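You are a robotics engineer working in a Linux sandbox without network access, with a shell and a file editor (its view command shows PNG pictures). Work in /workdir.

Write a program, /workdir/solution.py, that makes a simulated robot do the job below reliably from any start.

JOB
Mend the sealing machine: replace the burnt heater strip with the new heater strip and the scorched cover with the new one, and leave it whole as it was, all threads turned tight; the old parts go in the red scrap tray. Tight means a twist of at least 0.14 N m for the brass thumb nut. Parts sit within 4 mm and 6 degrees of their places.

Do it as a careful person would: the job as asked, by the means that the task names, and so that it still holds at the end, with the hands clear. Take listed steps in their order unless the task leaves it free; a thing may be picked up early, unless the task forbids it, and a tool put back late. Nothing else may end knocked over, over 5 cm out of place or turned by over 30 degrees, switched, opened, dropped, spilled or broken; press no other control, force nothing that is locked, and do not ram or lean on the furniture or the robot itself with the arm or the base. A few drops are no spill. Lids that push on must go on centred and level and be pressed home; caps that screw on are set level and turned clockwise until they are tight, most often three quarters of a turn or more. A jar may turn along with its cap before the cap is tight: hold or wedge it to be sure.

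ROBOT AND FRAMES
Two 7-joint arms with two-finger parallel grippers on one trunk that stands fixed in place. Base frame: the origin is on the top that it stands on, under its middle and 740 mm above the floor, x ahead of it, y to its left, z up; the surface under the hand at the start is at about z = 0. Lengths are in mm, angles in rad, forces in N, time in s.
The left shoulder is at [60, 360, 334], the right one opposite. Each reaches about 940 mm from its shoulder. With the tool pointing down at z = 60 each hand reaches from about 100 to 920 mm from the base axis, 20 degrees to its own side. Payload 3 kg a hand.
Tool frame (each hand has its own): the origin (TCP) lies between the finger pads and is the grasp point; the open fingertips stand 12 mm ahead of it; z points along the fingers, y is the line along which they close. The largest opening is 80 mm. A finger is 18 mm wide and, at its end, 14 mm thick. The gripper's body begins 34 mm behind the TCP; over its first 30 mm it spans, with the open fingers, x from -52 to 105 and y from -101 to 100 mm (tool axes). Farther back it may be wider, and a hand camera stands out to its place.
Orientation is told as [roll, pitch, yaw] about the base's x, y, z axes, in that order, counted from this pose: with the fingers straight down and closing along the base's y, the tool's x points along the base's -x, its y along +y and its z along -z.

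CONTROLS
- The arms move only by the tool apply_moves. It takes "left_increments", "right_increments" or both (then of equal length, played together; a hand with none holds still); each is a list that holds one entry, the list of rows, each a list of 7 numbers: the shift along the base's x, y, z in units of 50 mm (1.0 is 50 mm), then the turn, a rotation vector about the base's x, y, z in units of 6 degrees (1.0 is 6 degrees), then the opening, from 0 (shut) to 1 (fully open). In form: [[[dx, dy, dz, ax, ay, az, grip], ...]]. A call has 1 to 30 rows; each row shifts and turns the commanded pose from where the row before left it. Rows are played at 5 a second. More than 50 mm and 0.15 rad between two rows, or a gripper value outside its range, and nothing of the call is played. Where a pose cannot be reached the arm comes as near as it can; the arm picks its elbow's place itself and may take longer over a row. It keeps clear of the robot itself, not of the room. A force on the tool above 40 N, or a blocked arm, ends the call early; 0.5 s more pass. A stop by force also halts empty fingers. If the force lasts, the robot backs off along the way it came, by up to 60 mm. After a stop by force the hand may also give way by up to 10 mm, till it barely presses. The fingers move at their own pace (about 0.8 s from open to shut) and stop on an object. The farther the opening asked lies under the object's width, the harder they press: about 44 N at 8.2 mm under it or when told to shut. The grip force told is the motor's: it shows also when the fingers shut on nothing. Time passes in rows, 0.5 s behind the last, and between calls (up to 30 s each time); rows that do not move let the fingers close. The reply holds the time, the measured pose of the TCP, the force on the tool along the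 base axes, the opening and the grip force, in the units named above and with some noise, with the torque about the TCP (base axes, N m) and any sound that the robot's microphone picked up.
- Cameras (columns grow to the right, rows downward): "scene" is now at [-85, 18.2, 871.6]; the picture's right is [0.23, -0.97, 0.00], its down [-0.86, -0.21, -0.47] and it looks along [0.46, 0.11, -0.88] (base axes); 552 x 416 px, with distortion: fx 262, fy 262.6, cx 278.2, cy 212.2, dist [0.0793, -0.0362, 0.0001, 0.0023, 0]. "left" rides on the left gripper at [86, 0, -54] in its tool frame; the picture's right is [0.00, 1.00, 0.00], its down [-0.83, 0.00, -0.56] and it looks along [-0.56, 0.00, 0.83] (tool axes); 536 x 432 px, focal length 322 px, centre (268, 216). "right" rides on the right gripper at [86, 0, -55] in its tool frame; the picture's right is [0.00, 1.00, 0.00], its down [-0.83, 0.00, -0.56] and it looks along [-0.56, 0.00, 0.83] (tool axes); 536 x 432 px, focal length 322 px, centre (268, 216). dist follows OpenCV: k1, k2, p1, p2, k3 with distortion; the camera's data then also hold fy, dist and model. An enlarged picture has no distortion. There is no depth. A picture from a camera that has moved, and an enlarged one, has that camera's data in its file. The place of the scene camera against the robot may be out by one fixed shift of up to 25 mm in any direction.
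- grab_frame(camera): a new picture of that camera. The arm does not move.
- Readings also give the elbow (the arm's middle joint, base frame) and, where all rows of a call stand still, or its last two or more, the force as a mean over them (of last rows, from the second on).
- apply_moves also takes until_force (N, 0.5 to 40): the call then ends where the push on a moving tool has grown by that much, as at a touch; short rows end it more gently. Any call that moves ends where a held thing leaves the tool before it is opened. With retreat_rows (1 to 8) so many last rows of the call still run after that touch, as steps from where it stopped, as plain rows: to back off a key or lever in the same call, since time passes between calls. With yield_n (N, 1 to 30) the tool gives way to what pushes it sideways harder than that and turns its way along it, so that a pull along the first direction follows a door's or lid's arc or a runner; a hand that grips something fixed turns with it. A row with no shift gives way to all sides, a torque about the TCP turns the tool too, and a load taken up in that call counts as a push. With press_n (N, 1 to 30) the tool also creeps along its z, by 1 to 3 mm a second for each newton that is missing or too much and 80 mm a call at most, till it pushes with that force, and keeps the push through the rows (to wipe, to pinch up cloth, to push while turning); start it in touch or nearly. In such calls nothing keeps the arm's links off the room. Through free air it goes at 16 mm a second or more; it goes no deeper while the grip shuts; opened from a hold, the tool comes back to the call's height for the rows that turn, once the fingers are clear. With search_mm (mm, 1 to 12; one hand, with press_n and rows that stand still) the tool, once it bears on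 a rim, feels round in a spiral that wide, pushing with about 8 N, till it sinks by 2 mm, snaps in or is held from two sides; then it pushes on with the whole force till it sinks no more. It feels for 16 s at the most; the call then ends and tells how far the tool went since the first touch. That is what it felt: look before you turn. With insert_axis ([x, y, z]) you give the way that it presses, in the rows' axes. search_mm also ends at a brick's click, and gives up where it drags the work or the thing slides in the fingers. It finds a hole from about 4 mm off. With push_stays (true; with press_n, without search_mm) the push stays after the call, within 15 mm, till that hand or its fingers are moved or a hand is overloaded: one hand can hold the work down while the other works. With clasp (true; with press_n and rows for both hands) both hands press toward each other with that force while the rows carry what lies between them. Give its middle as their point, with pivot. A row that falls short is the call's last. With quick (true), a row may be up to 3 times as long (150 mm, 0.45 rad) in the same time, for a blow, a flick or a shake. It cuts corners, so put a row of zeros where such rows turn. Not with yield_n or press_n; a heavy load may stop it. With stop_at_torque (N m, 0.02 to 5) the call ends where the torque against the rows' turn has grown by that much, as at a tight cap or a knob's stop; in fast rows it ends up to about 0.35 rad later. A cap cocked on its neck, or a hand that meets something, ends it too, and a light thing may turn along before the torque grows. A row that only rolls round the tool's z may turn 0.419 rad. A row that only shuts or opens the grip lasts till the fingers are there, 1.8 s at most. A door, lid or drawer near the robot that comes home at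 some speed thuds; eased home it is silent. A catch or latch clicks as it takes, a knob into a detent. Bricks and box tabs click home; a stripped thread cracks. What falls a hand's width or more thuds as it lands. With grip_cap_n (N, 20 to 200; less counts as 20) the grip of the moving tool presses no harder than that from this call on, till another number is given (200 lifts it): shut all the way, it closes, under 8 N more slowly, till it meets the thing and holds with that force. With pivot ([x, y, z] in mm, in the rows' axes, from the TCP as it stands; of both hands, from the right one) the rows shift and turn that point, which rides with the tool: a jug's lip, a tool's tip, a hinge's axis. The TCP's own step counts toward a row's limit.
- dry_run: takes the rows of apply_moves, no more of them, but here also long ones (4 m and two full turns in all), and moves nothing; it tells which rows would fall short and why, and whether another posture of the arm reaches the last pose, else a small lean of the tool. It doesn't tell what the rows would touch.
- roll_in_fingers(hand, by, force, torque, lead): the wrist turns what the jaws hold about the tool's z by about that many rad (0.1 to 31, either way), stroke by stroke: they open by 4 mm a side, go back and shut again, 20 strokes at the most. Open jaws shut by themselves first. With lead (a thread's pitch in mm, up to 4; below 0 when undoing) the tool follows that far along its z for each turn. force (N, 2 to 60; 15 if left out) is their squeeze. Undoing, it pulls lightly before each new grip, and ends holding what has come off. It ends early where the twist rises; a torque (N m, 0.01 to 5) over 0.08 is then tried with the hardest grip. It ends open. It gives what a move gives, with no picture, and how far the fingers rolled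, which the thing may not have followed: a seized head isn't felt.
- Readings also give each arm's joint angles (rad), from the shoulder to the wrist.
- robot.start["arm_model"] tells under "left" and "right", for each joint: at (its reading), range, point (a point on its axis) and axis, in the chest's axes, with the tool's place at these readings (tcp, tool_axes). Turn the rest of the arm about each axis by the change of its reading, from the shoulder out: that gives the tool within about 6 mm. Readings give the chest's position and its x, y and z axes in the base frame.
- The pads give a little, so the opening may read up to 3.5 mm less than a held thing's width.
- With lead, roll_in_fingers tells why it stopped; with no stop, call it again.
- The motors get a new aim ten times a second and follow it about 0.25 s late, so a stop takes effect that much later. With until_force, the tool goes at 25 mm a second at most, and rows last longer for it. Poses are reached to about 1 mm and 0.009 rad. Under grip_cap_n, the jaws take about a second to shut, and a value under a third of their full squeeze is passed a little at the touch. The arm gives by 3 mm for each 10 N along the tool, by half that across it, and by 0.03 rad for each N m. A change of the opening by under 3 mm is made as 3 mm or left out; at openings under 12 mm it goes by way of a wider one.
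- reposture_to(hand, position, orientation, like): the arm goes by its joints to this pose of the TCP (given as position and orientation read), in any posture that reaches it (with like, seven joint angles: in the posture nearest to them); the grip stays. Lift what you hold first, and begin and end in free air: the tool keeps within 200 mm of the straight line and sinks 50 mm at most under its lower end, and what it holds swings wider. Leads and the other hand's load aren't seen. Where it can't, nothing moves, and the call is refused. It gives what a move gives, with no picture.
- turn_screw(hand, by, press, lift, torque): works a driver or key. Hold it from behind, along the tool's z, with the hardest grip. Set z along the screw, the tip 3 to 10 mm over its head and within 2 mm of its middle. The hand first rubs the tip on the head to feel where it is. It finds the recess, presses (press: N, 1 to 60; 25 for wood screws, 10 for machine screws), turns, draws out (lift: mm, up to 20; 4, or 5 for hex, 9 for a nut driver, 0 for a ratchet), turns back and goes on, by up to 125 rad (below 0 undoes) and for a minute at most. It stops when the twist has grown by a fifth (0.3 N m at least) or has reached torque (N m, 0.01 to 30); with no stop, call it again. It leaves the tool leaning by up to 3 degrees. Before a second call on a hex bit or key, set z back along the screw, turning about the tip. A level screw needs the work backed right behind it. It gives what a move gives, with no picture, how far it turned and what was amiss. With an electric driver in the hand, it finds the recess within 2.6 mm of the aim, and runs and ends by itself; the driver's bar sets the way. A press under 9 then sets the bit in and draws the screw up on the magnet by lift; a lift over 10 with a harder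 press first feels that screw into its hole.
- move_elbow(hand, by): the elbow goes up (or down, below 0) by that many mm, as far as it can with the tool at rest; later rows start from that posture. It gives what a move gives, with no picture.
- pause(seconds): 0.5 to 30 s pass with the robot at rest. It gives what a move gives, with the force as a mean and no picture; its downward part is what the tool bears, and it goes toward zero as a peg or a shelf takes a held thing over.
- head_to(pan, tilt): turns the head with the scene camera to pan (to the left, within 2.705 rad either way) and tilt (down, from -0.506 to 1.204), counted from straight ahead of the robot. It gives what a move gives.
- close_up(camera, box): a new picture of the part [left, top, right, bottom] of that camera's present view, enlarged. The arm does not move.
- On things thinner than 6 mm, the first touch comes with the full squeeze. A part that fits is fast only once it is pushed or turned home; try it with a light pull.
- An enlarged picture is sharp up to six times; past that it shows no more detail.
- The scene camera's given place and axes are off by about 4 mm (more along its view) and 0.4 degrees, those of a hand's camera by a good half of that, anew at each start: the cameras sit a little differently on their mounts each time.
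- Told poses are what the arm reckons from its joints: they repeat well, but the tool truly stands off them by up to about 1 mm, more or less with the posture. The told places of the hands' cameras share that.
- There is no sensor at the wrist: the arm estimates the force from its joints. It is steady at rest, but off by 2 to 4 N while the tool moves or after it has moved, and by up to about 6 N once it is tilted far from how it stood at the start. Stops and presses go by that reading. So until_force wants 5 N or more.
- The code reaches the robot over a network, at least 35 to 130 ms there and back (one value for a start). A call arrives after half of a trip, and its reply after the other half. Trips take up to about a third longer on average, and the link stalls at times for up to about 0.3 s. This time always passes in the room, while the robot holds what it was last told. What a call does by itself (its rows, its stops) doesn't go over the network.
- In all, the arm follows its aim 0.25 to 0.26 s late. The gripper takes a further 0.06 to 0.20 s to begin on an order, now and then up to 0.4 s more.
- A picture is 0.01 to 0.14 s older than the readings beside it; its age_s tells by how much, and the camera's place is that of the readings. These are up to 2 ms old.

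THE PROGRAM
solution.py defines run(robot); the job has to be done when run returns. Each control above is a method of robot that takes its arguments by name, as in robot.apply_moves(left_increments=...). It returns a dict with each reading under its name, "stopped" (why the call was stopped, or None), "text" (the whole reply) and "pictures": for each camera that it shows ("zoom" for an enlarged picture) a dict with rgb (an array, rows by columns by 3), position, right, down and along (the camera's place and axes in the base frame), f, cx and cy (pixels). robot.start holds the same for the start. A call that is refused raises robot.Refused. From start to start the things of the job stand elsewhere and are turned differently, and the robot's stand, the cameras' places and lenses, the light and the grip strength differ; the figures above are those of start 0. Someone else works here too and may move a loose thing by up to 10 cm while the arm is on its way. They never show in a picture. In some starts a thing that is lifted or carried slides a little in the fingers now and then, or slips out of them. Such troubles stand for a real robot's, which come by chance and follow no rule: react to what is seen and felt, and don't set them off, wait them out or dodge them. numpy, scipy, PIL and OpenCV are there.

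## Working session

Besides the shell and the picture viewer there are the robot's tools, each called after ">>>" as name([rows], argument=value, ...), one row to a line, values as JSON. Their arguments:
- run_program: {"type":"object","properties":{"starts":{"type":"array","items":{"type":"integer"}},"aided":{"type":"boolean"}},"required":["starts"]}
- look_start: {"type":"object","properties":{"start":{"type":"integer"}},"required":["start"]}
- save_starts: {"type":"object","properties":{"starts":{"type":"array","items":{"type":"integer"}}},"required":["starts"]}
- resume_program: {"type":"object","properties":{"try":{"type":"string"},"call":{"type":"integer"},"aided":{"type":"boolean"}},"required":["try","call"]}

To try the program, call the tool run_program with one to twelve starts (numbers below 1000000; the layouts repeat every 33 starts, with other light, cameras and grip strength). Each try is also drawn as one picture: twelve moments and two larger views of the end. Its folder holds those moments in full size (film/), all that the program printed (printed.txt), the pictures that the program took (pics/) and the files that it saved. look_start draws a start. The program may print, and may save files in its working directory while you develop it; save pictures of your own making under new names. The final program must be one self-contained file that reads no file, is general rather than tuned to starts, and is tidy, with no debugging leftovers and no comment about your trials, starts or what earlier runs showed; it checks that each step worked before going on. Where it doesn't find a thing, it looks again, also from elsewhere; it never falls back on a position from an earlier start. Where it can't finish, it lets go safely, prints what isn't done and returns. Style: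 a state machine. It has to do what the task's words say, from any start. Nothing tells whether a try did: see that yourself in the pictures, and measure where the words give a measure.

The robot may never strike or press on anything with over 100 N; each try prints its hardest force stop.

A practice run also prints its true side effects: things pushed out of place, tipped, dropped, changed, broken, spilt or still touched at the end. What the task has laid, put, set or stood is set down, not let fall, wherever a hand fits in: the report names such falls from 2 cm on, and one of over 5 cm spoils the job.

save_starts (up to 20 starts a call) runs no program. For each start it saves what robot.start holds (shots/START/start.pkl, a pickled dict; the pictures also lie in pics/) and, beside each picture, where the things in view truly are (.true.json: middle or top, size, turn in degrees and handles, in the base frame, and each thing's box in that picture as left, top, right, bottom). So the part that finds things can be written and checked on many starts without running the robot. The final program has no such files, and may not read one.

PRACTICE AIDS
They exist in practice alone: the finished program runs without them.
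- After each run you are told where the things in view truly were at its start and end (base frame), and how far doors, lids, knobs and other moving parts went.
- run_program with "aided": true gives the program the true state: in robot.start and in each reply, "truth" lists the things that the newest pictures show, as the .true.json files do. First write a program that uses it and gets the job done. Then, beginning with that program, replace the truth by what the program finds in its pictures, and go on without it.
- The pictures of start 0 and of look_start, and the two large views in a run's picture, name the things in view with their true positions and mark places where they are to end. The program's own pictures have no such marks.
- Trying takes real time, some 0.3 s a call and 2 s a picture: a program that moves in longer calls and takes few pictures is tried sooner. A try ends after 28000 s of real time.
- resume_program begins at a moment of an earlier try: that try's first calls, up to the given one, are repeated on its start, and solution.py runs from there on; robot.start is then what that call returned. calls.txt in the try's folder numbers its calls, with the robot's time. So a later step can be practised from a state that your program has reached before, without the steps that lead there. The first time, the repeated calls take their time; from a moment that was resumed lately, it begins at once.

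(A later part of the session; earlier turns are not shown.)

```bash
cd /workdir; cat src/h_job.py
```

```text
# ------------------------------------------------------------------------------------------------------------ the job

RUNNING_GRIP, STROKE_OPENING = 15.2, 29.0
TIGHT_TWIST = 0.14
OVERLOOK = {"left": tool_at(330, 460, 320, 0, 30), "right": tool_at(230, 40, 355, 0, 20)}
ASIDE = {"left": tool_at(520, 440, 420), "right": tool_at(400, -250, 350)}
# The left arm's joints for work, and with its shoulder turned away so that the right hand gets at the left nut.
LEFT_AT_WORK = (-0.25, -0.3, 0.1, 2.17, 0.0, 1.27, -0.2)
LEFT_TUCKED_AWAY = (1.0, -0.57, -0.97, 2.14, -0.47, 1.37, 0.2)
# Shifts along and across the jaw, tried in turn where a part does not go onto its seat.
AIMS_OFF = ((0, 0), (0, 0), (1.4, 0), (-1.4, 0), (0, 1.2), (0, -1.2))


class Mechanic(Handler):
    """What is done to the sealer's parts."""

    def overlook(self, hand):
        """Take a hand to where it sees its side of the table; its camera is measured the first time."""
        for shift in (0, -50, 50):
            self.go(hand, flat(shift, shift / 2) @ OVERLOOK[hand.side], opening=FULL_OPENING)
            if hand.mount is not None or hand.calibrate():
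                return
        raise Setback(f"the {hand.side} camera does not make out the fingers")

    def tuck_left_away(self):
        self.go(self.left, ASIDE["left"], opening=FULL_OPENING)
        self.left.take_posture(LEFT_TUCKED_AWAY)

    def bring_left_in(self):
        if distance(self.right.aim, ASIDE["right"]) > 20:
            self.go(self.right, ASIDE["right"])
        if distance(self.left.aim, ASIDE["left"]) < 20:
            self.left.take_posture(LEFT_AT_WORK)

    def free_places(self):
        """Places on the table for the frame, the best first: roomy, and neither near the arm's foot nor the wall."""
        edge = min(-TABLE_RIGHT[0], self.at[SEALER][1, 3] - TABLE_RIGHT[1])
        places = [flat(x, y, 0, yaw) for x in range(370, 551, 30) for y in range(-480, -99, 15) for yaw in (0, 90)]
        outline = skin([block(both(102), both(48), (0, 24))], 12)
        room = gaps(outline, places, [([TRAY.bulk], self.at[TRAY]), *self.room.bounds(), *self.room.things()])
        room = np.minimum(room, [moved(place, FRAME.bulk.corners)[:, 1].min() - edge for place in places])
        awkward = [abs(place[0, 3] - 460) / 6 + heading(place) / 6 - place[1, 3] / 30 for place in places]
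        return [places[i] for i in np.argsort(awkward - np.minimum(room, 35))[:12] if room[i] > 5]

    def tray_places(self, part):
        """Places in the scrap tray with room for a part and the fingers: the cover on the left, the strip on the right.

        Those a little above the floor come last; they are for where the hand would meet the sealer.
        """
        rows = (25, 33, 15, -33) if part is OLD_COVER else (-32, -38, -24, -16, 20, 30, 38)
        play, beside = 143 - part.length / 2, part.hold.opening / 2 + 14
        outline = skin([block(both(part.length / 2), both(beside), (0, 5))])
        for rise, turn, y, x in itertools.product((0, 9), (0, 180), rows, (0, 0.5, -0.5, 1, -1)):
            place = self.at[TRAY] @ flat(x * play, y, TRAY_FLOOR + rise, turn)
            if gaps(outline, [place], self.room.things())[0] > 1:
                yield place

    def look_into_tray(self):
        """See where the scrap tray stands, and what should lie in it."""
        hand, inside = self.right, [part for part in SCRAP if self.room.in_tray(part)]
        if not self.look_at(hand, self.at[TRAY] @ flat(-25), 310):
            raise Setback("the right hand does not get over the scrap tray")
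        view = self.look(hand)
        for part in (TRAY, *inside):
            self.spot(hand, part, view)

    def scrap(self, part):
        hand = self.right
        if hand.load:
            self.look_into_tray()
        if not self.room.in_tray(part):
            self.take(hand, part)
            self.put(hand, self.tray_places(part))
            self.at[part] = level(self.at[part], TRAY_FLOOR)
        self.look_into_tray()
        if not self.room.in_tray(part):
            raise Setback(f"the {part.name} is not in the tray")

    def seat_for(self, hand, part):
        """A part's seat, turned so that the hand that brings it has its camera toward its own arm."""
        return self.room.seat(part) @ flat(yaw=180 if hand is self.left else 0)

    def fit_on(self, hand, part, above, slack):
        """Carry a part to its seat on the sealer, and lower it till it bears there."""
        beside = flat(*self.at[SEALER][:2, 1] * 25, above + 22)
        for aim_off in AIMS_OFF:
            goal = self.seat_for(hand, part) @ inv(hand.held)
            self.go(hand, beside @ goal, then=[goal])
            hand.raise_elbow()
            if self.spot(hand, SEALER) > 8:
                continue
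            place = self.seat_for(hand, part) @ flat(*aim_off)
            hand.move(beside @ place @ inv(hand.held))
            if self.lower_onto(hand, place, above) < slack:
                self.let_go(hand, place)
                return
            hand.move(raised(hand.aim, above + 10), pace=4)
        raise Setback(f"the {part.name} does not go onto its seat")

    def put_on(self, hand, part, above, slack):
        if not self.room.seated(part):
            self.take(hand, part, bound_for=[self.seat_for(hand, part)])
            self.fit_on(hand, part, above, slack)
            self.spot(hand, part)
        if not self.room.seated(part):
            raise Setback(f"the {part.name} does not lie on its seat")

    def over_stud(self, nut):
        """Bring the right hand over a nut's stud. Returns the yaws between which it can roll there."""
        hand, seat = self.right, self.room.seat(nut)
        toward_left_arm = self.left.bearing(seat) + 180
        middle = toward_left_arm if nut is LEFT_NUT else heading(seat) - 20
        low, high = (tool_at(*seat[:2, 3], seat[2, 3] + above, middle) for above in (nut.hold.height, 46))
        self.go(hand, high, then=[low], opening=None if hand.load else nut.hold.opening)
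        hand.raise_elbow()
        free = [min(hand.reaches([pose @ flat(yaw=-side * yaw) for yaw in range(0, 101, 5)]) for pose in (low, high))
                for side in SIDES]
        ends = [middle + side * (5 * count - 15) for side, count in zip(SIDES, free)]
        if ends[1] - ends[0] < 30:
            raise Setback(f"there is no room to turn the {nut.name}")
        return ends

    def sight_stud(self, nut, ends):
        """Look at a nut's end of the sealer from two sides, to know just where the stud is and the nut, if it is on."""
        hand, views, close_ups = self.right, [], []
        middle, half = np.mean(ends), min(np.ptp(ends) / 2, 40)
        for yaw in (middle - half, middle + half):
            hand.move(tool_at(*hand.aim[:3, 3], yaw))
            views.append(self.look(hand))
            if not hand.load:
                u, v = views[-1].pixels(moved(self.room.seat(nut), (0, 0, 9)))
                close_ups.append(self.look(hand, [int(u - 80), int(v - 64), int(u + 80), int(v + 65)]))
        sealer = self.match(views, SEALER, self.at[SEALER])
        if sealer.support < 0.5:
            raise Lost(hand, SEALER, self.at[SEALER], "is not seen where it was left")
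        self.room.note(SEALER, sealer.pose)
        if close_ups:
            seen = max((fit(close_ups, nut.solids, raised(self.room.seat(nut), rise), (1, 1, 0, 0, 0, 0),
                            loose=(0, 0, 0.7, 0, 0, 0)) for rise in np.linspace(0, THREAD_LENGTH, 5)),
                       key=lambda seen: seen.support)
            if seen.support < 0.4:
                raise Lost(hand, nut, self.at[nut], "is not seen on its stud")
            self.at[nut] = seen.pose

    def get_round(self, nut):
        """Bring the open fingers round a nut on its stud. Returns the degrees that they can roll there."""
        hand = self.right
        ends = self.over_stud(nut)
        self.sight_stud(nut, ends)
        grasp = tool_at(*moved(self.at[nut], (0, 0, nut.hold.height)), np.mean(ends))
        hand.settle(raised(grasp, 22), [(0, 0, 0)], 0.3)
        hand.creep(raised(hand.aim, -22), 0)
        if hand.pose[2, 3] - grasp[2, 3] > 2.5:
            raise Setback(f"the fingers do not get round the {nut.name}")
        return np.ptp(ends)

    def gap_under(self, nut):
        return self.at[nut][2, 3] - self.room.seat(nut)[2, 3]

    def spin(self, nut, turns, sweep_, grip=RUNNING_GRIP):
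        """Turn a nut on (or off, below 0) in strokes of sweep_ degrees about the hand's present yaw."""
        hand = self.right
        strokes = int(np.ceil(360 * abs(turns) / sweep_))
        stroke = 360 * turns / strokes
        hand.play(hand.rolled(-stroke / 2, STROKE_OPENING))
        for _ in range(strokes):
            start, forth, gap = hand.aim, hand.rolled(stroke, grip), self.gap_under(nut)
            rise = np.clip(gap - THREAD_PITCH * stroke / 360, 0, THREAD_LENGTH) - gap
            back = [pose for pose, _ in reversed(forth)] + [start, raised(start, rise)]
            if hand.play([(start, grip), *forth, forth[-1], *((pose, STROKE_OPENING) for pose in back)]):
                hand.grip(STROKE_OPENING)
                raise Setback(f"the hand was stopped while turning the {nut.name}")
            self.at[nut] = raised(self.at[nut], rise)
        hand.play(hand.rolled(stroke / 2, STROKE_OPENING))

    def unscrew(self, nut):
        hand, sweep_ = self.right, self.get_round(nut)
        for turns in (max((THREAD_LENGTH - self.gap_under(nut)) / THREAD_PITCH + 0.25, 0.5), 1.0, 1.0, 2.0):
            self.spin(nut, -0.5, sweep_, grip=0)
            self.spin(nut, -turns, sweep_)
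            start = hand.aim
            if not self.close_on(hand, nut):
                raise Setback(f"the {nut.name} is not between the fingers")
            if not hand.feel(14, 1.0, 8):
                hand.move(raised(hand.aim, 14))
                return
            hand.grip_nothing(STROKE_OPENING)
            self.at[nut] = start @ hand.held
            hand.move(start)
        raise Setback(f"the {nut.name} does not come off")

    def park(self, nut):
        """Stand a nut out of the way. One that lay on its side is tipped so far that it falls onto its face."""
        hand, twins = self.right, [self.at[other] for other in NUTS if other in self.at]
        rests = [rest for rest in self.room.nut_rests() if all(distance(rest, twin) > 42 for twin in twins)]
        places = [rest @ flat(yaw=yaw) for rest in rests + self.free_places()[:1] for yaw in (0, 90, 180, -90)]
        self.put(hand, places, (0,) if nut.round else (-65, -55, 55))
        nut.assume(STANDING_NUT)
        self.spot(hand, nut)

    def nut_off(self, nut):
        if self.room.seated(nut):
            self.unscrew(nut)
        if not self.room.parked(nut):
            self.take(self.right, nut)
            self.park(nut)

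    def nut_on(self, nut):
        """Set a nut on its stud and run it down."""
        hand = self.right
        self.take(hand, nut)
        if not nut.round or tilt(pitched(180) @ hand.held) > 8:
            self.park(nut)
            self.take(hand, nut)
        for aim_off in AIMS_OFF:
            ends = self.over_stud(nut)
            self.sight_stud(nut, ends)
            place = flat(*moved(self.room.seat(nut), (*aim_off, THREAD_LENGTH)), np.mean(ends))
            if self.lower_onto(hand, place, 13, 0.25) < 2.5:
                hand.grip_nothing(STROKE_OPENING)
                self.at[nut] = place
                hand.move(tool_at(*hand.aim[:2, 3], place[2, 3] + nut.hold.height + 0.5, np.mean(ends)))
                self.spin(nut, THREAD_LENGTH / THREAD_PITCH + 0.25, np.ptp(ends))
                hand.move(raised(hand.aim, 30), pace=10)
                return
            hand.move(raised(hand.aim, 18), pace=4)
        raise Setback(f"the {nut.name} does not go onto its stud")

    def bears_twist(self, sweep_):
        """Turn the nut on in the hardest grip. It is tight once its corners force the fingers apart under twist.

        The stroke ends there, since past a corner the squeeze would turn it back.
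        """
        hand, middle = self.right, self.right.aim
        hand.play(hand.rolled(-sweep_ / 2, STROKE_OPENING))
        slack, widths, twist, tight = hand.twist(), [], 0.0, False
        hand.grip(0)
        while not tight and len(widths) < sweep_ // 4:
            hand.play(hand.rolled(4, 0) * 2)
            widths.append(hand.read("width"))
            twist = max(twist, hand.read("torque")[2] - slack)
            tight = twist > TIGHT_TWIST and widths[-1] > min(widths) + 0.5
        hand.grip(STROKE_OPENING)
        hand.move(middle)
        return tight

    def tighten(self, nut):
        """Turn a nut on till it is seen down on the strip and felt tight. Tells whether it got so."""
        for _ in range(4):
            sweep_, gap = self.get_round(nut), self.gap_under(nut)
            tight = gap < 1.5 and self.bears_twist(min(sweep_, 80))
            if not tight:
                self.spin(nut, max(gap / THREAD_PITCH, 0) + 0.5, sweep_)
            self.right.move(raised(self.right.aim, 30), pace=10)
            if tight:
                return True
        return False

    def press_frame(self):
        """Press on the frame's rails, harder and harder. Tells whether it was heard to click home."""
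        hand, rails = self.right, self.room.seat(FRAME) @ tool_at(0, 0, 20)
        self.go(hand, raised(rails, 25), then=[raised(rails, 2)], opening=29)
        hand.settle(raised(rails, 10), [(0, 0, 0)], 0.6, 3)
        hand.feel(-14)
        hand.heard = ""
        for force in (12, 19, 24, 29):
            if "snap" not in hand.heard:
                hand.follow([hand.aim] * 8, press_n=force)
        hand.move(raised(hand.aim, 70), pace=10)
        hand.aim = hand.pose
        return "snap" in hand.heard


class Job(Mechanic):
    """The state machine. Each state is a method that returns the next state's name.

    A state that meets a setback begins anew, and skips what is already done. Where a thing has been lost, the state
    retrieve comes between.
    """

    def __init__(self, robot):
        super().__init__(robot)
        self.state, self.interrupted, self.loss = "find_sealer", None, None

    def find_sealer(self):
        for hand in (self.right, self.left):
            hand.move(raised(hand.aim, max(350 - hand.aim[2, 3], 0)), opening=FULL_OPENING)
        self.overlook(self.right)
        self.find(self.right, WHOLE_SEALER, flat(250, 100, 0, 90))
        self.at[SEALER] = self.at.pop(WHOLE_SEALER)
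        for part in AS_FOUND:
            self.at[part] = self.room.seat(part)
        return "find_leaflet"

    def find_leaflet(self):
        sealer, views = self.at[SEALER], [self.look(self.right)]
        self.go(self.right, tool_at(*sealer[:2, 3] + (0, 20), 380))
        views.append(self.look(self.right))
        seen = max((fit(views, LEAFLET, sealer @ flat(x, y), (22, 14, 0, 0, 0, 9), self.room.things())
                    for x in (-20, 20, 60) for y in range(-370, -210, 25)), key=lambda seen: seen.merit)
        sure = seen.support > 0.7 and seen.spread[:2].max() < 3
        self.room.leaflet = ([LEAFLET_ROOM], seen.pose) if sure else ([BEHIND_SEALER], sealer)
        return "find_tray"

    def find_tray(self):
        beside = flat(*self.at[SEALER][:2, 3] + (30, -290))
        self.look_at(self.right, beside, 400)
        self.find(self.right, TRAY, beside)
        self.tuck_left_away()
        return "frame_off"

    def frame_off(self):
        if FRAME not in self.at or self.at[FRAME][2, 3] > 0:
            self.take(self.right, FRAME, pull=32)
            self.put(self.right, self.free_places())
            self.spot(self.right, FRAME)
        return "old_cover_out"

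    def old_cover_out(self):
        self.scrap(OLD_COVER)
        return "right_nut_off"

    def right_nut_off(self):
        self.nut_off(RIGHT_NUT)
        return "left_nut_off"

    def left_nut_off(self):
        self.nut_off(LEFT_NUT)
        return "old_strip_out"

    def old_strip_out(self):
        self.scrap(OLD_STRIP)
        return "find_spares"

    def find_spares(self):
        self.bring_left_in()
        self.overlook(self.left)
        self.find(self.left, NEW_STRIP, flat(300, 420, RESTS))
        self.find(self.left, NEW_COVER, flat(300, 480, TRAY_FLOOR))
        return "new_strip_on"

    def new_strip_on(self):
        self.put_on(self.left, NEW_STRIP, 23, 2.5)
        self.tuck_left_away()
        return "left_nut_on"

    def left_nut_on(self):
        if not self.room.seated(LEFT_NUT):
            self.nut_on(LEFT_NUT)
        return "left_nut_tight"

    def left_nut_tight(self):
        if self.tighten(LEFT_NUT):
            return "right_nut_on"
        self.unscrew(LEFT_NUT)
        return "left_nut_on"

    def right_nut_on(self):
        if not self.room.seated(RIGHT_NUT):
            self.nut_on(RIGHT_NUT)
        return "right_nut_tight"

    def right_nut_tight(self):
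        if self.tighten(RIGHT_NUT):
            return "new_cover_on"
        self.unscrew(RIGHT_NUT)
        return "right_nut_on"

    def new_cover_on(self):
        self.bring_left_in()
        self.put_on(self.left, NEW_COVER, 19, 2.5)
        self.tuck_left_away()
        return "frame_on"

    def frame_on(self):
        self.put_on(self.right, FRAME, 20, 3.5)
        return "frame_home"

    def frame_home(self):
        if self.press_frame() or not self.lift(self.right, FRAME, pull=7):
            return "inspect"
        return "frame_on"

    def inspect(self):
        hand = self.right
        self.look_into_tray()
        for part in SCRAP:
            if not self.room.in_tray(part):
                self.scrap(part)
        self.look_at(hand, self.at[SEALER] @ flat(0, 30, DECK), 260)
        view = self.look(hand)
        for part in (SEALER, FRAME):
            self.spot(hand, part, view)
        return "hands_clear" if self.room.seated(FRAME) else "frame_on"

    def hands_clear(self):
        self.go(self.right, ASIDE["right"], opening=FULL_OPENING)
        return "done"

    def retrieve(self):
        hand = self.loss.hand
        hand.move(raised(hand.aim, max(min(50, 200 - hand.aim[2, 3]), 0)), pace=10)
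        self.seek(hand, self.loss.part, self.loss.near)
        return self.interrupted

    def give_up(self):
        """Set down what is held, lift the hands away, and tell what is left to do."""
        for hand in (self.left, self.right):
            try:
                if hand.load:
                    hand.creep(raised(hand.aim, -hand.aim[2, 3]), 10)
                    self.let_go(hand)
                hand.move(raised(hand.aim, max(200 - hand.aim[2, 3], 0)), pace=15, until_force=15)
            except (Setback, hand.robot.Refused) as trouble:
                print(f"While letting go: {trouble}.")
        stuck = self.interrupted if self.state == "retrieve" else self.state
        print("Not done:", ", ".join(step.replace("_", " ") for step in STEPS[STEPS.index(stuck):]))

    def work(self):
        visits = Counter()
        while self.state != "done":
            visits[self.state] += 1
            if visits[self.state] > MOST_VISITS:
                return self.give_up()
            try:
                self.state = getattr(self, self.state)()
                if self.interrupted == self.state:
                    visits["retrieve"] = 0
            except Lost as loss:
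                print(f"{self.state}: {loss}.")
                if self.state != "retrieve":
                    self.interrupted = self.state
                self.state, self.loss = "retrieve", loss
            except (Setback, self.left.robot.Refused) as trouble:
                print(f"{self.state}: {trouble}.")
        print("The sealer is mended.")


STEPS = ("find_sealer", "find_leaflet", "find_tray", "frame_off", "old_cover_out", "right_nut_off", "left_nut_off", "old_strip_out",
         "find_spares", "new_strip_on", "left_nut_on", "left_nut_tight", "right_nut_on", "right_nut_tight",
         "new_cover_on", "frame_on", "frame_home", "inspect", "hands_clear")
MOST_VISITS = 6


def run(robot):
    Job(robot).work()
```

```bash
cd /workdir; cat tools/x_drop.py tools/devhook.py tools/build.py tools/off.py tools/an.py tools/t_plan.py tools/lg.sh tools/show.py
```

```text
_follow = Hand.follow; _G['dropped'] = set(); _G['rng'] = None
def _fo(self, poses, opening=None, **o):
    job = _G['job']
    if _G['rng'] is None: _G['rng'] = np.random.default_rng(int(abs(job.right.aim[0, 3]) * 1000 + abs(job.left.aim[1, 3]) * 77) + __SEED__)
    if self.load and job.state not in _G['dropped'] and not o and len(poses) > 6 and distance(poses[0], poses[-1]) > 40 and __WHICH__(job.state):
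        _G['dropped'].add(job.state); k = int(_G['rng'].uniform(0.15, 1) * (len(poses) - 2)); g = self.opening
        L('DROP', self.load.name, _ps(poses[k] @ self.held))
        self.play([(p, g) for p in poses[:k]] + [(p, self.load.hold.width + 9) for p in poses[k:k + 2]]); self.grip(0); self.grip(0)
        return _follow(self, poses[k + 2:], opening, **o)
    return _follow(self, poses, opening, **o)
Hand.follow = _fo
__SEED__ = 1
__WHICH__ = lambda s: True


# ---------------------------------------------------------------- dev only
import json, pickle, time, traceback, os
np.set_printoptions(suppress=True, precision=2, linewidth=250)
_log = open('log.txt', 'w'); _print = print
def L(*a): _print(*a, file=_log); _log.flush()
def print(*a): _print(*a); L('PRINT', *a)
_G = dict(t=0, calls=0, truth=[], pic=0, job=None)
def _ps(P):
    r = Rotation.from_matrix(P[:3, :3]).as_euler('xyz', degrees=True); return '(%.1f %.1f %.1f | %.1f %.1f %.2f)' % (*P[:3, 3], *r)
class _Proxy:
    def __init__(s, r): s.r = r; s.start = r.start; s.Refused = r.Refused
    def __getattr__(s, n):
        def f(**kw):
            _G['calls'] += 1
            try: rep = getattr(s.r, n)(**kw)
            except s.r.Refused as e: L('  REFUSED', n, e); raise
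            _G['t'] = rep.get('time_s', _G['t'])
            if 'truth' in rep and rep.get('pictures'): _G['truth'] = rep['truth']
            if n == 'dry_run':
                if 'every' not in rep['text']: L('  dry', rep['text'][:170].replace('\n', ' '))
            elif n not in ('grab_frame', 'close_up'):
                h = kw.get('hand') or ('left' if 'left_increments' in kw else 'right')
                o = {k: v for k, v in kw.items() if 'increments' not in k and k not in ('hand', 'position', 'orientation', 'like')}
                x = {k[:25]: v for k, v in rep.items() if k in ('heard',) or 'reach' in k}
                R = Rotation.from_euler('xyz', rep[h + '_orientation']).as_euler('ZYX', degrees=True)
                L('  #%d %.1f %s %s n%d' % (_G['calls'], _G['t'], h[0].upper(), n[:5], len(kw.get(h + '_increments', [[]])[0])), rep[h + '_position'], R.round(1), 'F', rep[h + '_contact_force'], 'Tz', rep[h + '_torque'][2], 'w', rep[h + '_width'], 'q', np.array(rep[h + '_joint angles']).round(1)[[0, 2, 6]], o or '', (rep['stopped'] or '')[:90], x or '')
            return rep
        return f
_NAMES = {'whole sealer': 'bar sealer', 'sealer': 'bar sealer', 'scrap tray': 'red scrap tray', 'burnt strip': 'burnt heater strip', 'new strip': 'new heater strip', 'left nut': 'brass thumb nut', 'right nut': 'brass thumb nut'}
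def _terr(part, pose):
    T = [t for t in _G['truth'] if t['name'] == _NAMES.get(part.name, part.name)]
    if not T: return ''
    t = min(T, key=lambda t: np.linalg.norm(np.array(t.get('centre', t.get('top'))[:2]) - pose[:2, 3]))
    if part in (SEALER, WHOLE_SEALER): P = flat(*t['centre'][:2], 0, t['yaw'] + 180) @ flat(0, 25)
    elif part is TRAY: P = flat(*t.get('centre', t.get('top'))[:2], 0, t['yaw'] + 90)
    else: P = flat(*t['centre'][:2], t['foot_top_z'][0], t['yaw'])
    return 'truth err %s %.2f tilt %s' % ((pose - P)[:3, 3].round(1), wrap(heading(pose) - heading(P), 180), t.get('tilt'))
_fit = fit
_ALL = [WHOLE_SEALER, SEALER, TRAY, FRAME, OLD_COVER, NEW_COVER, OLD_STRIP, NEW_STRIP, *NUTS]
def fit(views, solids, pose, spans=LYING, others=(), loose=None):
    r = _fit(views, solids, pose, spans, others, loose)
    if _G.get('quiet'): return r
    part = next((p for p in _ALL if p.solids is solids), None)
    L('    fit', part.name if part else '-', 'pic', [getattr(v, 'n', -1) for v in views], 'd', _ps(inv(pose) @ r.pose), 's%.2f n%d' % (r.support, 100*r.merit), 'sp', r.spread[:3], _terr(part, r.pose) if part else '')
    with open('fits.pkl', 'ab') as f: pickle.dump(dict(part=part.name if part else None, pics=[getattr(v, 'n', -1) for v in views], screens=[[([s.corners for s in so], p) for so, p in v.screens] for v in views], prior=pose, pose=r.pose, spans=spans, loose=loose, support=r.support, at={p.name: q for p, q in _G['job'].at.items()}), f)
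    return r
_view = Hand.view
def _v(self, box=None):
    v = _view(self, box); _G['pic'] += 1; v.n = _G['pic']
    cv2.imwrite('v%03d.png' % v.n, v.rgb[:, :, ::-1].astype(np.uint8))
    with open('views.pkl', 'ab') as f: pickle.dump(dict(n=v.n, camera=v.camera, f=v.f, cx=v.middle[0] + .5, cy=v.middle[1] + .5, white=v.white, tool=self.pose, width=self.read('width'), load=self.load and self.load.name, held=self.held, truth=_G['truth']), f)
    return v
Hand.view = _v
def _wrap(cls, name):
    g = getattr(cls, name)
    def f(self, *a, **k):
        d = ' '.join(x.name if isinstance(x, Part) else x.side if isinstance(x, Hand) else '' for x in a); t = time.process_time()
        if name in _STATES:
            L('== STATE', name, 'call', _G['calls'], 't', _G['t'])
            pickle.dump(dict(at={p.name: q for p, q in self.at.items()}, leaflet=([x.corners for x in self.room.leaflet[0]], self.room.leaflet[1]), lying=[n.name for n in NUTS if not n.round], interrupted=self.interrupted,
                loss=self.loss and (self.loss.hand.side, self.loss.part.name, self.loss.near),
                hands={h.side: dict(aim=h.aim, opening=h.opening, mount=h.mount, white=h.white, load=h.load and h.load.name, held=h.held) for h in (self.left, self.right)}, state=name, call=_G['calls']), open('state_%s_%d.pkl' % (name, _G['calls']), 'wb'))
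        if name == 'seek': _G['quiet'] = True
        try: r = g(self, *a, **k)
        finally:
            if name == 'seek': _G['quiet'] = False
        if name == 'seek': L('SOUGHT', a[1].name, 'lying' if a[1].shape is LYING_NUT else '', _ps(self.at[a[1]]), _terr(a[1], self.at[a[1]]))
        if name not in _STATES: L('  <', name, d, '->', _ps(r) if isinstance(r, np.ndarray) and r.shape == (4, 4) else np.round(r, 2) if isinstance(r, float) or name == 'over_stud' else ('z%d %s' % (max(c[2, 3] for c in r), _ps(r[-1])) if name == 'route' and r else r), '[%.1fs]' % (time.process_time() - t))
        return r
    setattr(cls, name, f)
_STATES = [*STEPS, 'retrieve']
for _n in _STATES: _wrap(Job, _n)
for _c, _ns in ((Looker, 'spot seek'), (Handler, 'hover close_in close_on lower_onto'), (Mechanic, 'over_stud sight_stud bears_twist gap_under_'), (Room, 'route'), (Hand, 'twist')):
    for _n in _ns.split():
        if hasattr(_c, _n): _wrap(_c, _n)
def run(robot):
    robot = _Proxy(robot); job = _G['job'] = Job(robot)
    if __RESUME__:
        S = pickle.loads(__RESUME__); N = {p.name: p for p in _ALL}; job.state, job.interrupted = S['state'], S['interrupted']; _G['calls'] = S['call']
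        job.at.update({N[p]: q for p, q in S['at'].items()}); job.room.leaflet = [Solid(c) for c in S['leaflet'][0]], S['leaflet'][1]
        for n in S['lying']: N[n].assume(LYING_NUT)
        if S['loss']: job.loss = Lost(getattr(job, S['loss'][0]), N[S['loss'][1]], S['loss'][2], '')
        for h in (job.left, job.right): vars(h).update(S['hands'][h.side]); h.load = N.get(h.load)
    try: job.work()
    except Exception: print(traceback.format_exc()[-700:])
    L('END t', _G['t'], 'calls', _G['calls'], 'cpu', time.process_time()); _print('t', _G['t'])
_ch = Looker.check_hold
def _c(self, hand, view):
    b = hand.held; _ch(self, hand, view); d = inv(b) @ hand.held; a = np.degrees(Rotation.from_matrix(d[:3, :3]).magnitude())
    if np.linalg.norm(d[:3, 3]) > 2 or a > 1.5: L('HOLD', hand.load.name, 'pic', view.n, _ps(d), _terr(hand.load, hand.pose @ hand.held).replace('truth err', 'TE'))
Looker.check_hold = _c
#!/usr/bin/env python3
"""build.py [dev [state.pkl] [extra.py]] | final"""
import glob,sys
src='\n\n'.join(open(f).read() for f in sorted(glob.glob('/workdir/src/*.py')))
if sys.argv[1]=='dev':
    res=[a for a in sys.argv[2:] if a.endswith('.pkl')]; ex=[a for a in sys.argv[2:] if a.endswith('.py')]
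    src+='\n__SRC__=%r\n__RESUME__=%r\n'%(open('/workdir/src/h_job.py').read(),open(res[0],'rb').read() if res else None)+open('/workdir/tools/devhook.py').read()+''.join(open(e).read() for e in ex)
compile(src,'s','exec'); open('/workdir/solution.py','w').write(src)
import os; os.environ.setdefault('PARTS','abcdefgh')
from dv import *
ALL={p.name:p for p in [WHOLE_SEALER,SEALER,TRAY,FRAME,OLD_COVER,NEW_COVER,OLD_STRIP,NEW_STRIP,*NUTS]}
def many(f):
    o=[]; f=open(f,'rb')
    while True:
        try: o.append(pickle.load(f))
        except EOFError: return o
class Run:
    def __init__(s,n):
        s.d=glob.glob(f'/workdir/runs/{n}')[0]; s.V={v['n']:v for v in many(s.d+'/views.pkl')}; s.F=many(s.d+'/fits.pkl')
    def view(s,n,load=True):
        p=dict(s.V[n]); p['rgb']=cv2.imread(s.d+'/v%03d.png'%n)[:,:,::-1].copy()
        v=View(p,p['camera'],[(fingers(p['width']),p['tool'])],p['white']); v.p=p; v.n=n
        if p['load'] and load: v.screens.append(([ALL[p['load']].bulk],p['tool']@p['held']))
        return v
    def fits(s,n): return [f for f in s.F if n in f['pics']]
    def room(s,f):
        r=Room(); r.at.update({ALL[k]:q for k,q in f['at'].items()}); return r
def tpose(t):
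    if t['name']=='bar sealer': return flat(*t['centre'][:2],0,t['yaw']+180)@flat(0,25)
    if t['name']=='red scrap tray': return flat(*t.get('centre',t.get('top'))[:2],0,wrap(t['yaw']+90,180))
    return flat(*t['centre'][:2],t['foot_top_z'][0],wrap(t['yaw'],180))
def truth(v,name): return [tpose(t) for t in v.p['truth'] if t['name']==name]
def marked(v,solids,pose,others=(),scale=2,crop=None):
    im=cv2.resize(v.rgb[:,:,::-1].astype(np.uint8),None,fx=scale,fy=scale,interpolation=cv2.INTER_CUBIC)
    m=visible_marks(v,solids,pose,others)
    if len(m.points):
        o,pk=nearest_edges(edge_profiles(v,pose,m,4)[0],4); px=(v.pixels(moved(pose,m.points))+.5)*scale-.5
        for (u,w),a,b in zip(px,o,pk): cv2.circle(im,(int(u*16),int(w*16)),20,(0,255,0) if abs(a)<1.2 and b>.02 else (0,255,255) if abs(a)<1.2 else (0,0,255),-1,cv2.LINE_AA,4)
        if crop: lo=np.maximum(px.min(0)-crop,0).astype(int); hi=(px.max(0)+crop).astype(int); im=im[lo[1]:hi[1],lo[0]:hi[0]]
    return im
#!/usr/bin/env python3
"""an.py 'NNN*' : what was unusual in the logs"""
import glob,re,sys
for d in sorted(glob.glob('/workdir/runs/'+sys.argv[1]),key=lambda s:int(s.split('start')[1])):
    out=[];state='';fits=[];shown=None;low=[]
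    def say(s):
        global shown
        out.append((state+': ' if shown!=state else '')+s); shown=state
    for l in open(d+'/log.txt'):
        l=l.strip()
        if l.startswith('== STATE'): state=l.split()[2]+'@'+l.split()[4]; fits=[]
        elif l.startswith('fit '):
            m=re.match(r'fit (.*) pic (\[.*?\]) d \((.*?)\) s([\d.]+) n(\d+)',l); te=re.search(r'truth err \[(.*?)\] (\S+)',l)
            fits.append((m[1],m[2],m[3],float(m[4]),[float(x) for x in te[1].split()] if te else None))
        elif l.startswith('SOUGHT'): say(l)
        elif l.startswith('< spot'):
            r=l.split('->')[1].split()[0]; name=' '.join(l.split('->')[0].split()[3:]); F=[f for f in fits if f[0]==name]; fits=[]
            best=max(F,key=lambda f:f[3]) if F else None
            if r=='None' or (float(r)>4 and not state.startswith(('find_'))): say('spot %s %s pic%s s%.2f TE%s'%(name,r,best and best[1],best[3] if best else 0,best and best[4]))
            elif best and (best[3]<0.7 or (best[4] and max(map(abs,best[4][:2]))>2.2)): say('weak %s pic%s s%.2f TE%s'%(name,best[1],best[3],best[4]))
        elif l.startswith('HOLD'): say(l)
        elif l.startswith('< lower_onto'):
            if abs(float(l.split('->')[1].split()[0]))>1.6: say('lower '+l.split('->')[1].split()[0])
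        elif re.match(r'< (close_in|close_on|bears_twist).*-> False',l): say(l.split('->')[0][2:].strip()+' NO')
        elif l.startswith('< over_stud'):
            a,b=map(float,re.search(r'\[(.*?)\]',l)[1].split())
            if b-a<150: say('sweep %d'%(b-a))
        elif l.startswith('PRINT') or l.startswith('REFUSED'): say('!! '+l[6:120])
        elif l.startswith('#'):
            if 'stopped in' in l and 'as much as was asked' not in l or ('reach' in l and 'move_' not in l): say(l.split()[0]+' '+re.sub(r'.*q \[.*?\]','',l).strip()[:90])
            h=re.search(r"'heard': '(.*?)'",l)
            if h and h[1] not in('snap','pop'): say(l.split()[0]+' heard '+h[1])
        elif l.startswith('END'): out.append(l[:24])
    r=[];[r.append(o) for o in out if not r or r[-1]!=o]
    print(d.split('/')[-1],' | '.join(r)[:int(sys.argv[2]) if len(sys.argv)>2 else 1500])
# offline: planning over all layouts with a robot that always reaches
import os; os.environ['PARTS']='abcdefgh'
from layouts import *
import time,sys
class Fake:
    Refused=ValueError
    def __init__(s): s.start={f'{h}_{k}':v for h in('left','right') for k,v in dict(position=[400,400 if h=='left' else -200,350],orientation=[0,0,0],width=80).items()}
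    def dry_run(s,**k): return {'text':'ok'}
def job_at(s):
    T=layout(s); j=Job(Fake()); j.at[SEALER]=tpose(T['bar sealer']); j.at[TRAY]=tpose(T['red scrap tray'])
    for p in AS_FOUND: j.at[p]=j.room.seat(p)
    t=T['sealer leaflet']; j.room.leaflet=[LEAFLET_ROOM],flat(*t['centre'][:2],0,t['yaw']+180)
    for h in (j.left,j.right): h.mount=rigid(np.array([[0,1,0],[-.83,0,-.56],[-.56,0,.83]]).T,(86,0,-54))
    return j,T
def one(s):
    j,T=job_at(s); out=[]; cpu=[0]
    def way(h,goal,then=()):
        t=time.process_time(); w=j.room.route(h,goal,then); cpu.append(time.process_time()-t)
        if w: h.aim=goal
        return w
    def take(h,part,b=0):
        t=time.process_time(); G=list(itertools.islice(j.grasps(h,part,[j.seat_for(h,part)] if b else []),14)); cpu.append(time.process_time()-t)
        for k,(pose,g) in enumerate(G):
            if way(h,backed(pose@g,HIGH_HOVER),[pose@g]): break
        else: out.append('NOGRASP '+part.name); raise StopIteration
        d=(np.round(-g[0,3]-part.hold.along),np.round(g[2,3]-part.hold.height,1),np.round(np.degrees(np.arctan2(-g[0,2],-g[2,2]))-part.hold.lean),k)
        if any(d): out.append('%s%s'%(part.name,tuple(map(int,d))))
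        j.at.pop(part); h.load,h.held=part,inv(g); h.aim=raised(pose@g,34); h.readings[h.side+'_width']=part.hold.width
    def done(h,place,w):
        z=max(p[2,3] for p in w); z>150 and out.append('%s:z%d'%(h.load.kind,z)); j.at[h.load]=place; h.load=None; h.aim=raised(h.aim,50)
    def put(h,places):
        for k,place in enumerate(places):
            goal=j.landing(h,place,0)@inv(h.held); w=way(h,raised(goal,30+h.load.length/14),[goal])
            if w:
                if k: out.append('place#%d'%k)
                return done(h,place,w)
        out.append('NOPLACE '+h.load.name); raise StopIteration
    def fit_on(h,part,above):
        turn=flat(yaw=180 if h is j.left else 0); goal=j.room.seat(part)@turn@inv(h.held)
        w=way(h,flat(*j.at[SEALER][:2,1]*25)@raised(goal,above+22),[goal])
        if not w: out.append('NOFIT %s slack %d'%(part.name,elbow_slack(h,goal))); raise StopIteration
        done(h,j.room.seat(part),w)
    def stud(nut):
        seat=j.room.seat(nut); middle=j.left.bearing(seat)+180 if nut is LEFT_NUT else heading(seat)-20
        low,high=(tool_at(*seat[:2,3],seat[2,3]+a,middle) for a in(14,46)); w=way(j.right,high,[low])
        if not w: out.append('NOSTUD '+nut.name); raise StopIteration
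        return w,low
    R,Lh=j.right,j.left
    def look(h,place,away):
        for k,p in enumerate(lookouts(h,place,away)):
            if way(h,p):
                if k: out.append('look#%d'%k)
                return
        out.append('NOLOOK')
    try:
        R.aim=OVERLOOK['right']; look(R,flat(*j.at[SEALER][:2,3]+(30,-290)),400)
        take(R,FRAME); put(R,j.free_places()); take(R,OLD_COVER); put(R,j.tray_places(OLD_COVER)); look(R,j.at[TRAY]@flat(-25),310)
        for k,nut in enumerate(NUTS):
            w,low=stud(nut); j.at.pop(nut); R.load,R.held=nut,inv(tool_at(0,0,14)); R.aim=raised(low,33); R.readings['right_width']=20; put(R,[j.room.nut_rests()[k]])
        take(R,OLD_STRIP); put(R,j.tray_places(OLD_STRIP))
        if not way(R,ASIDE['right']): out.append('NOASIDE')
        Lh.aim=ASIDE['left']
        if not way(Lh,OVERLOOK['left']): out.append('NOOVERLOOK')
        j.at[NEW_COVER]=tpose(T['new cover']); j.at[NEW_STRIP]=tpose(T['new heater strip']) if 'new heater strip' in T else j.at[NEW_COVER]@flat(0,-62,12)
        take(Lh,NEW_STRIP,1); fit_on(Lh,NEW_STRIP,23)
        if not way(Lh,ASIDE['left']): out.append('NOASIDE')
        for nut in NUTS[::-1]:
            take(R,nut); w,low=stud(nut); done(R,j.room.seat(nut),w)
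        take(Lh,NEW_COVER,1); fit_on(Lh,NEW_COVER,19); take(R,FRAME,1); fit_on(R,FRAME,20)
        rails=j.room.seat(FRAME)@tool_at(0,0,20)
        if not way(R,raised(rails,25),[raised(rails,2)]): out.append('NOPRESS')
        look(R,j.at[SEALER]@flat(0,30,DECK),260)
    except StopIteration: pass
    return '%2d %s'%(s,' '.join(out))
if __name__=='__main__':
    from multiprocessing import Pool
    for r in Pool(os.cpu_count()).imap(one,[int(a) for a in sys.argv[1:]] or range(33)): print(r,flush=True)
#!/bin/bash
# lg.sh run from to  : compact log (no plain moves)
f=$(ls -d /workdir/runs/$1)/log.txt
sed -n "/${2:-STATE survey}/,/${3:-END t}/p" $f | grep -v "^  #" | sed 's/truth err/TE/; s/ \[[0-9.]*s\]//; s/ sp \[[^]]*\]//; s/  */ /g; s/-0\.0 /0 /g; s/ 0\.0 / 0 /g' | cut -c1-150
from off import *
# show.py run scale pic[:fitindex] ...
r=Run(sys.argv[1]); sc=float(sys.argv[2]); ims=[]
for a in sys.argv[3:]:
    n,k=(list(map(int,a.split(':')))+[0])[:2]; F=r.fits(n); v=r.view(n)
    if not F or k<0: ims.append(cv2.resize(v.rgb[:,:,::-1].astype(np.uint8),None,fx=sc,fy=sc)); continue
    f=F[k]; part=ALL.get(f['part']); inhand=part is not None and part.name==v.p['load']; v=r.view(n,not inhand)
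    so=part.solids if part else STUD
    ims.append(marked(v,so,f['pose'],[] if inhand or not part else r.room(f).things(part,ALL.get(v.p['load'])),scale=sc))
sheet(ims,min(len(ims),3 if sc<=1 else 2))
```

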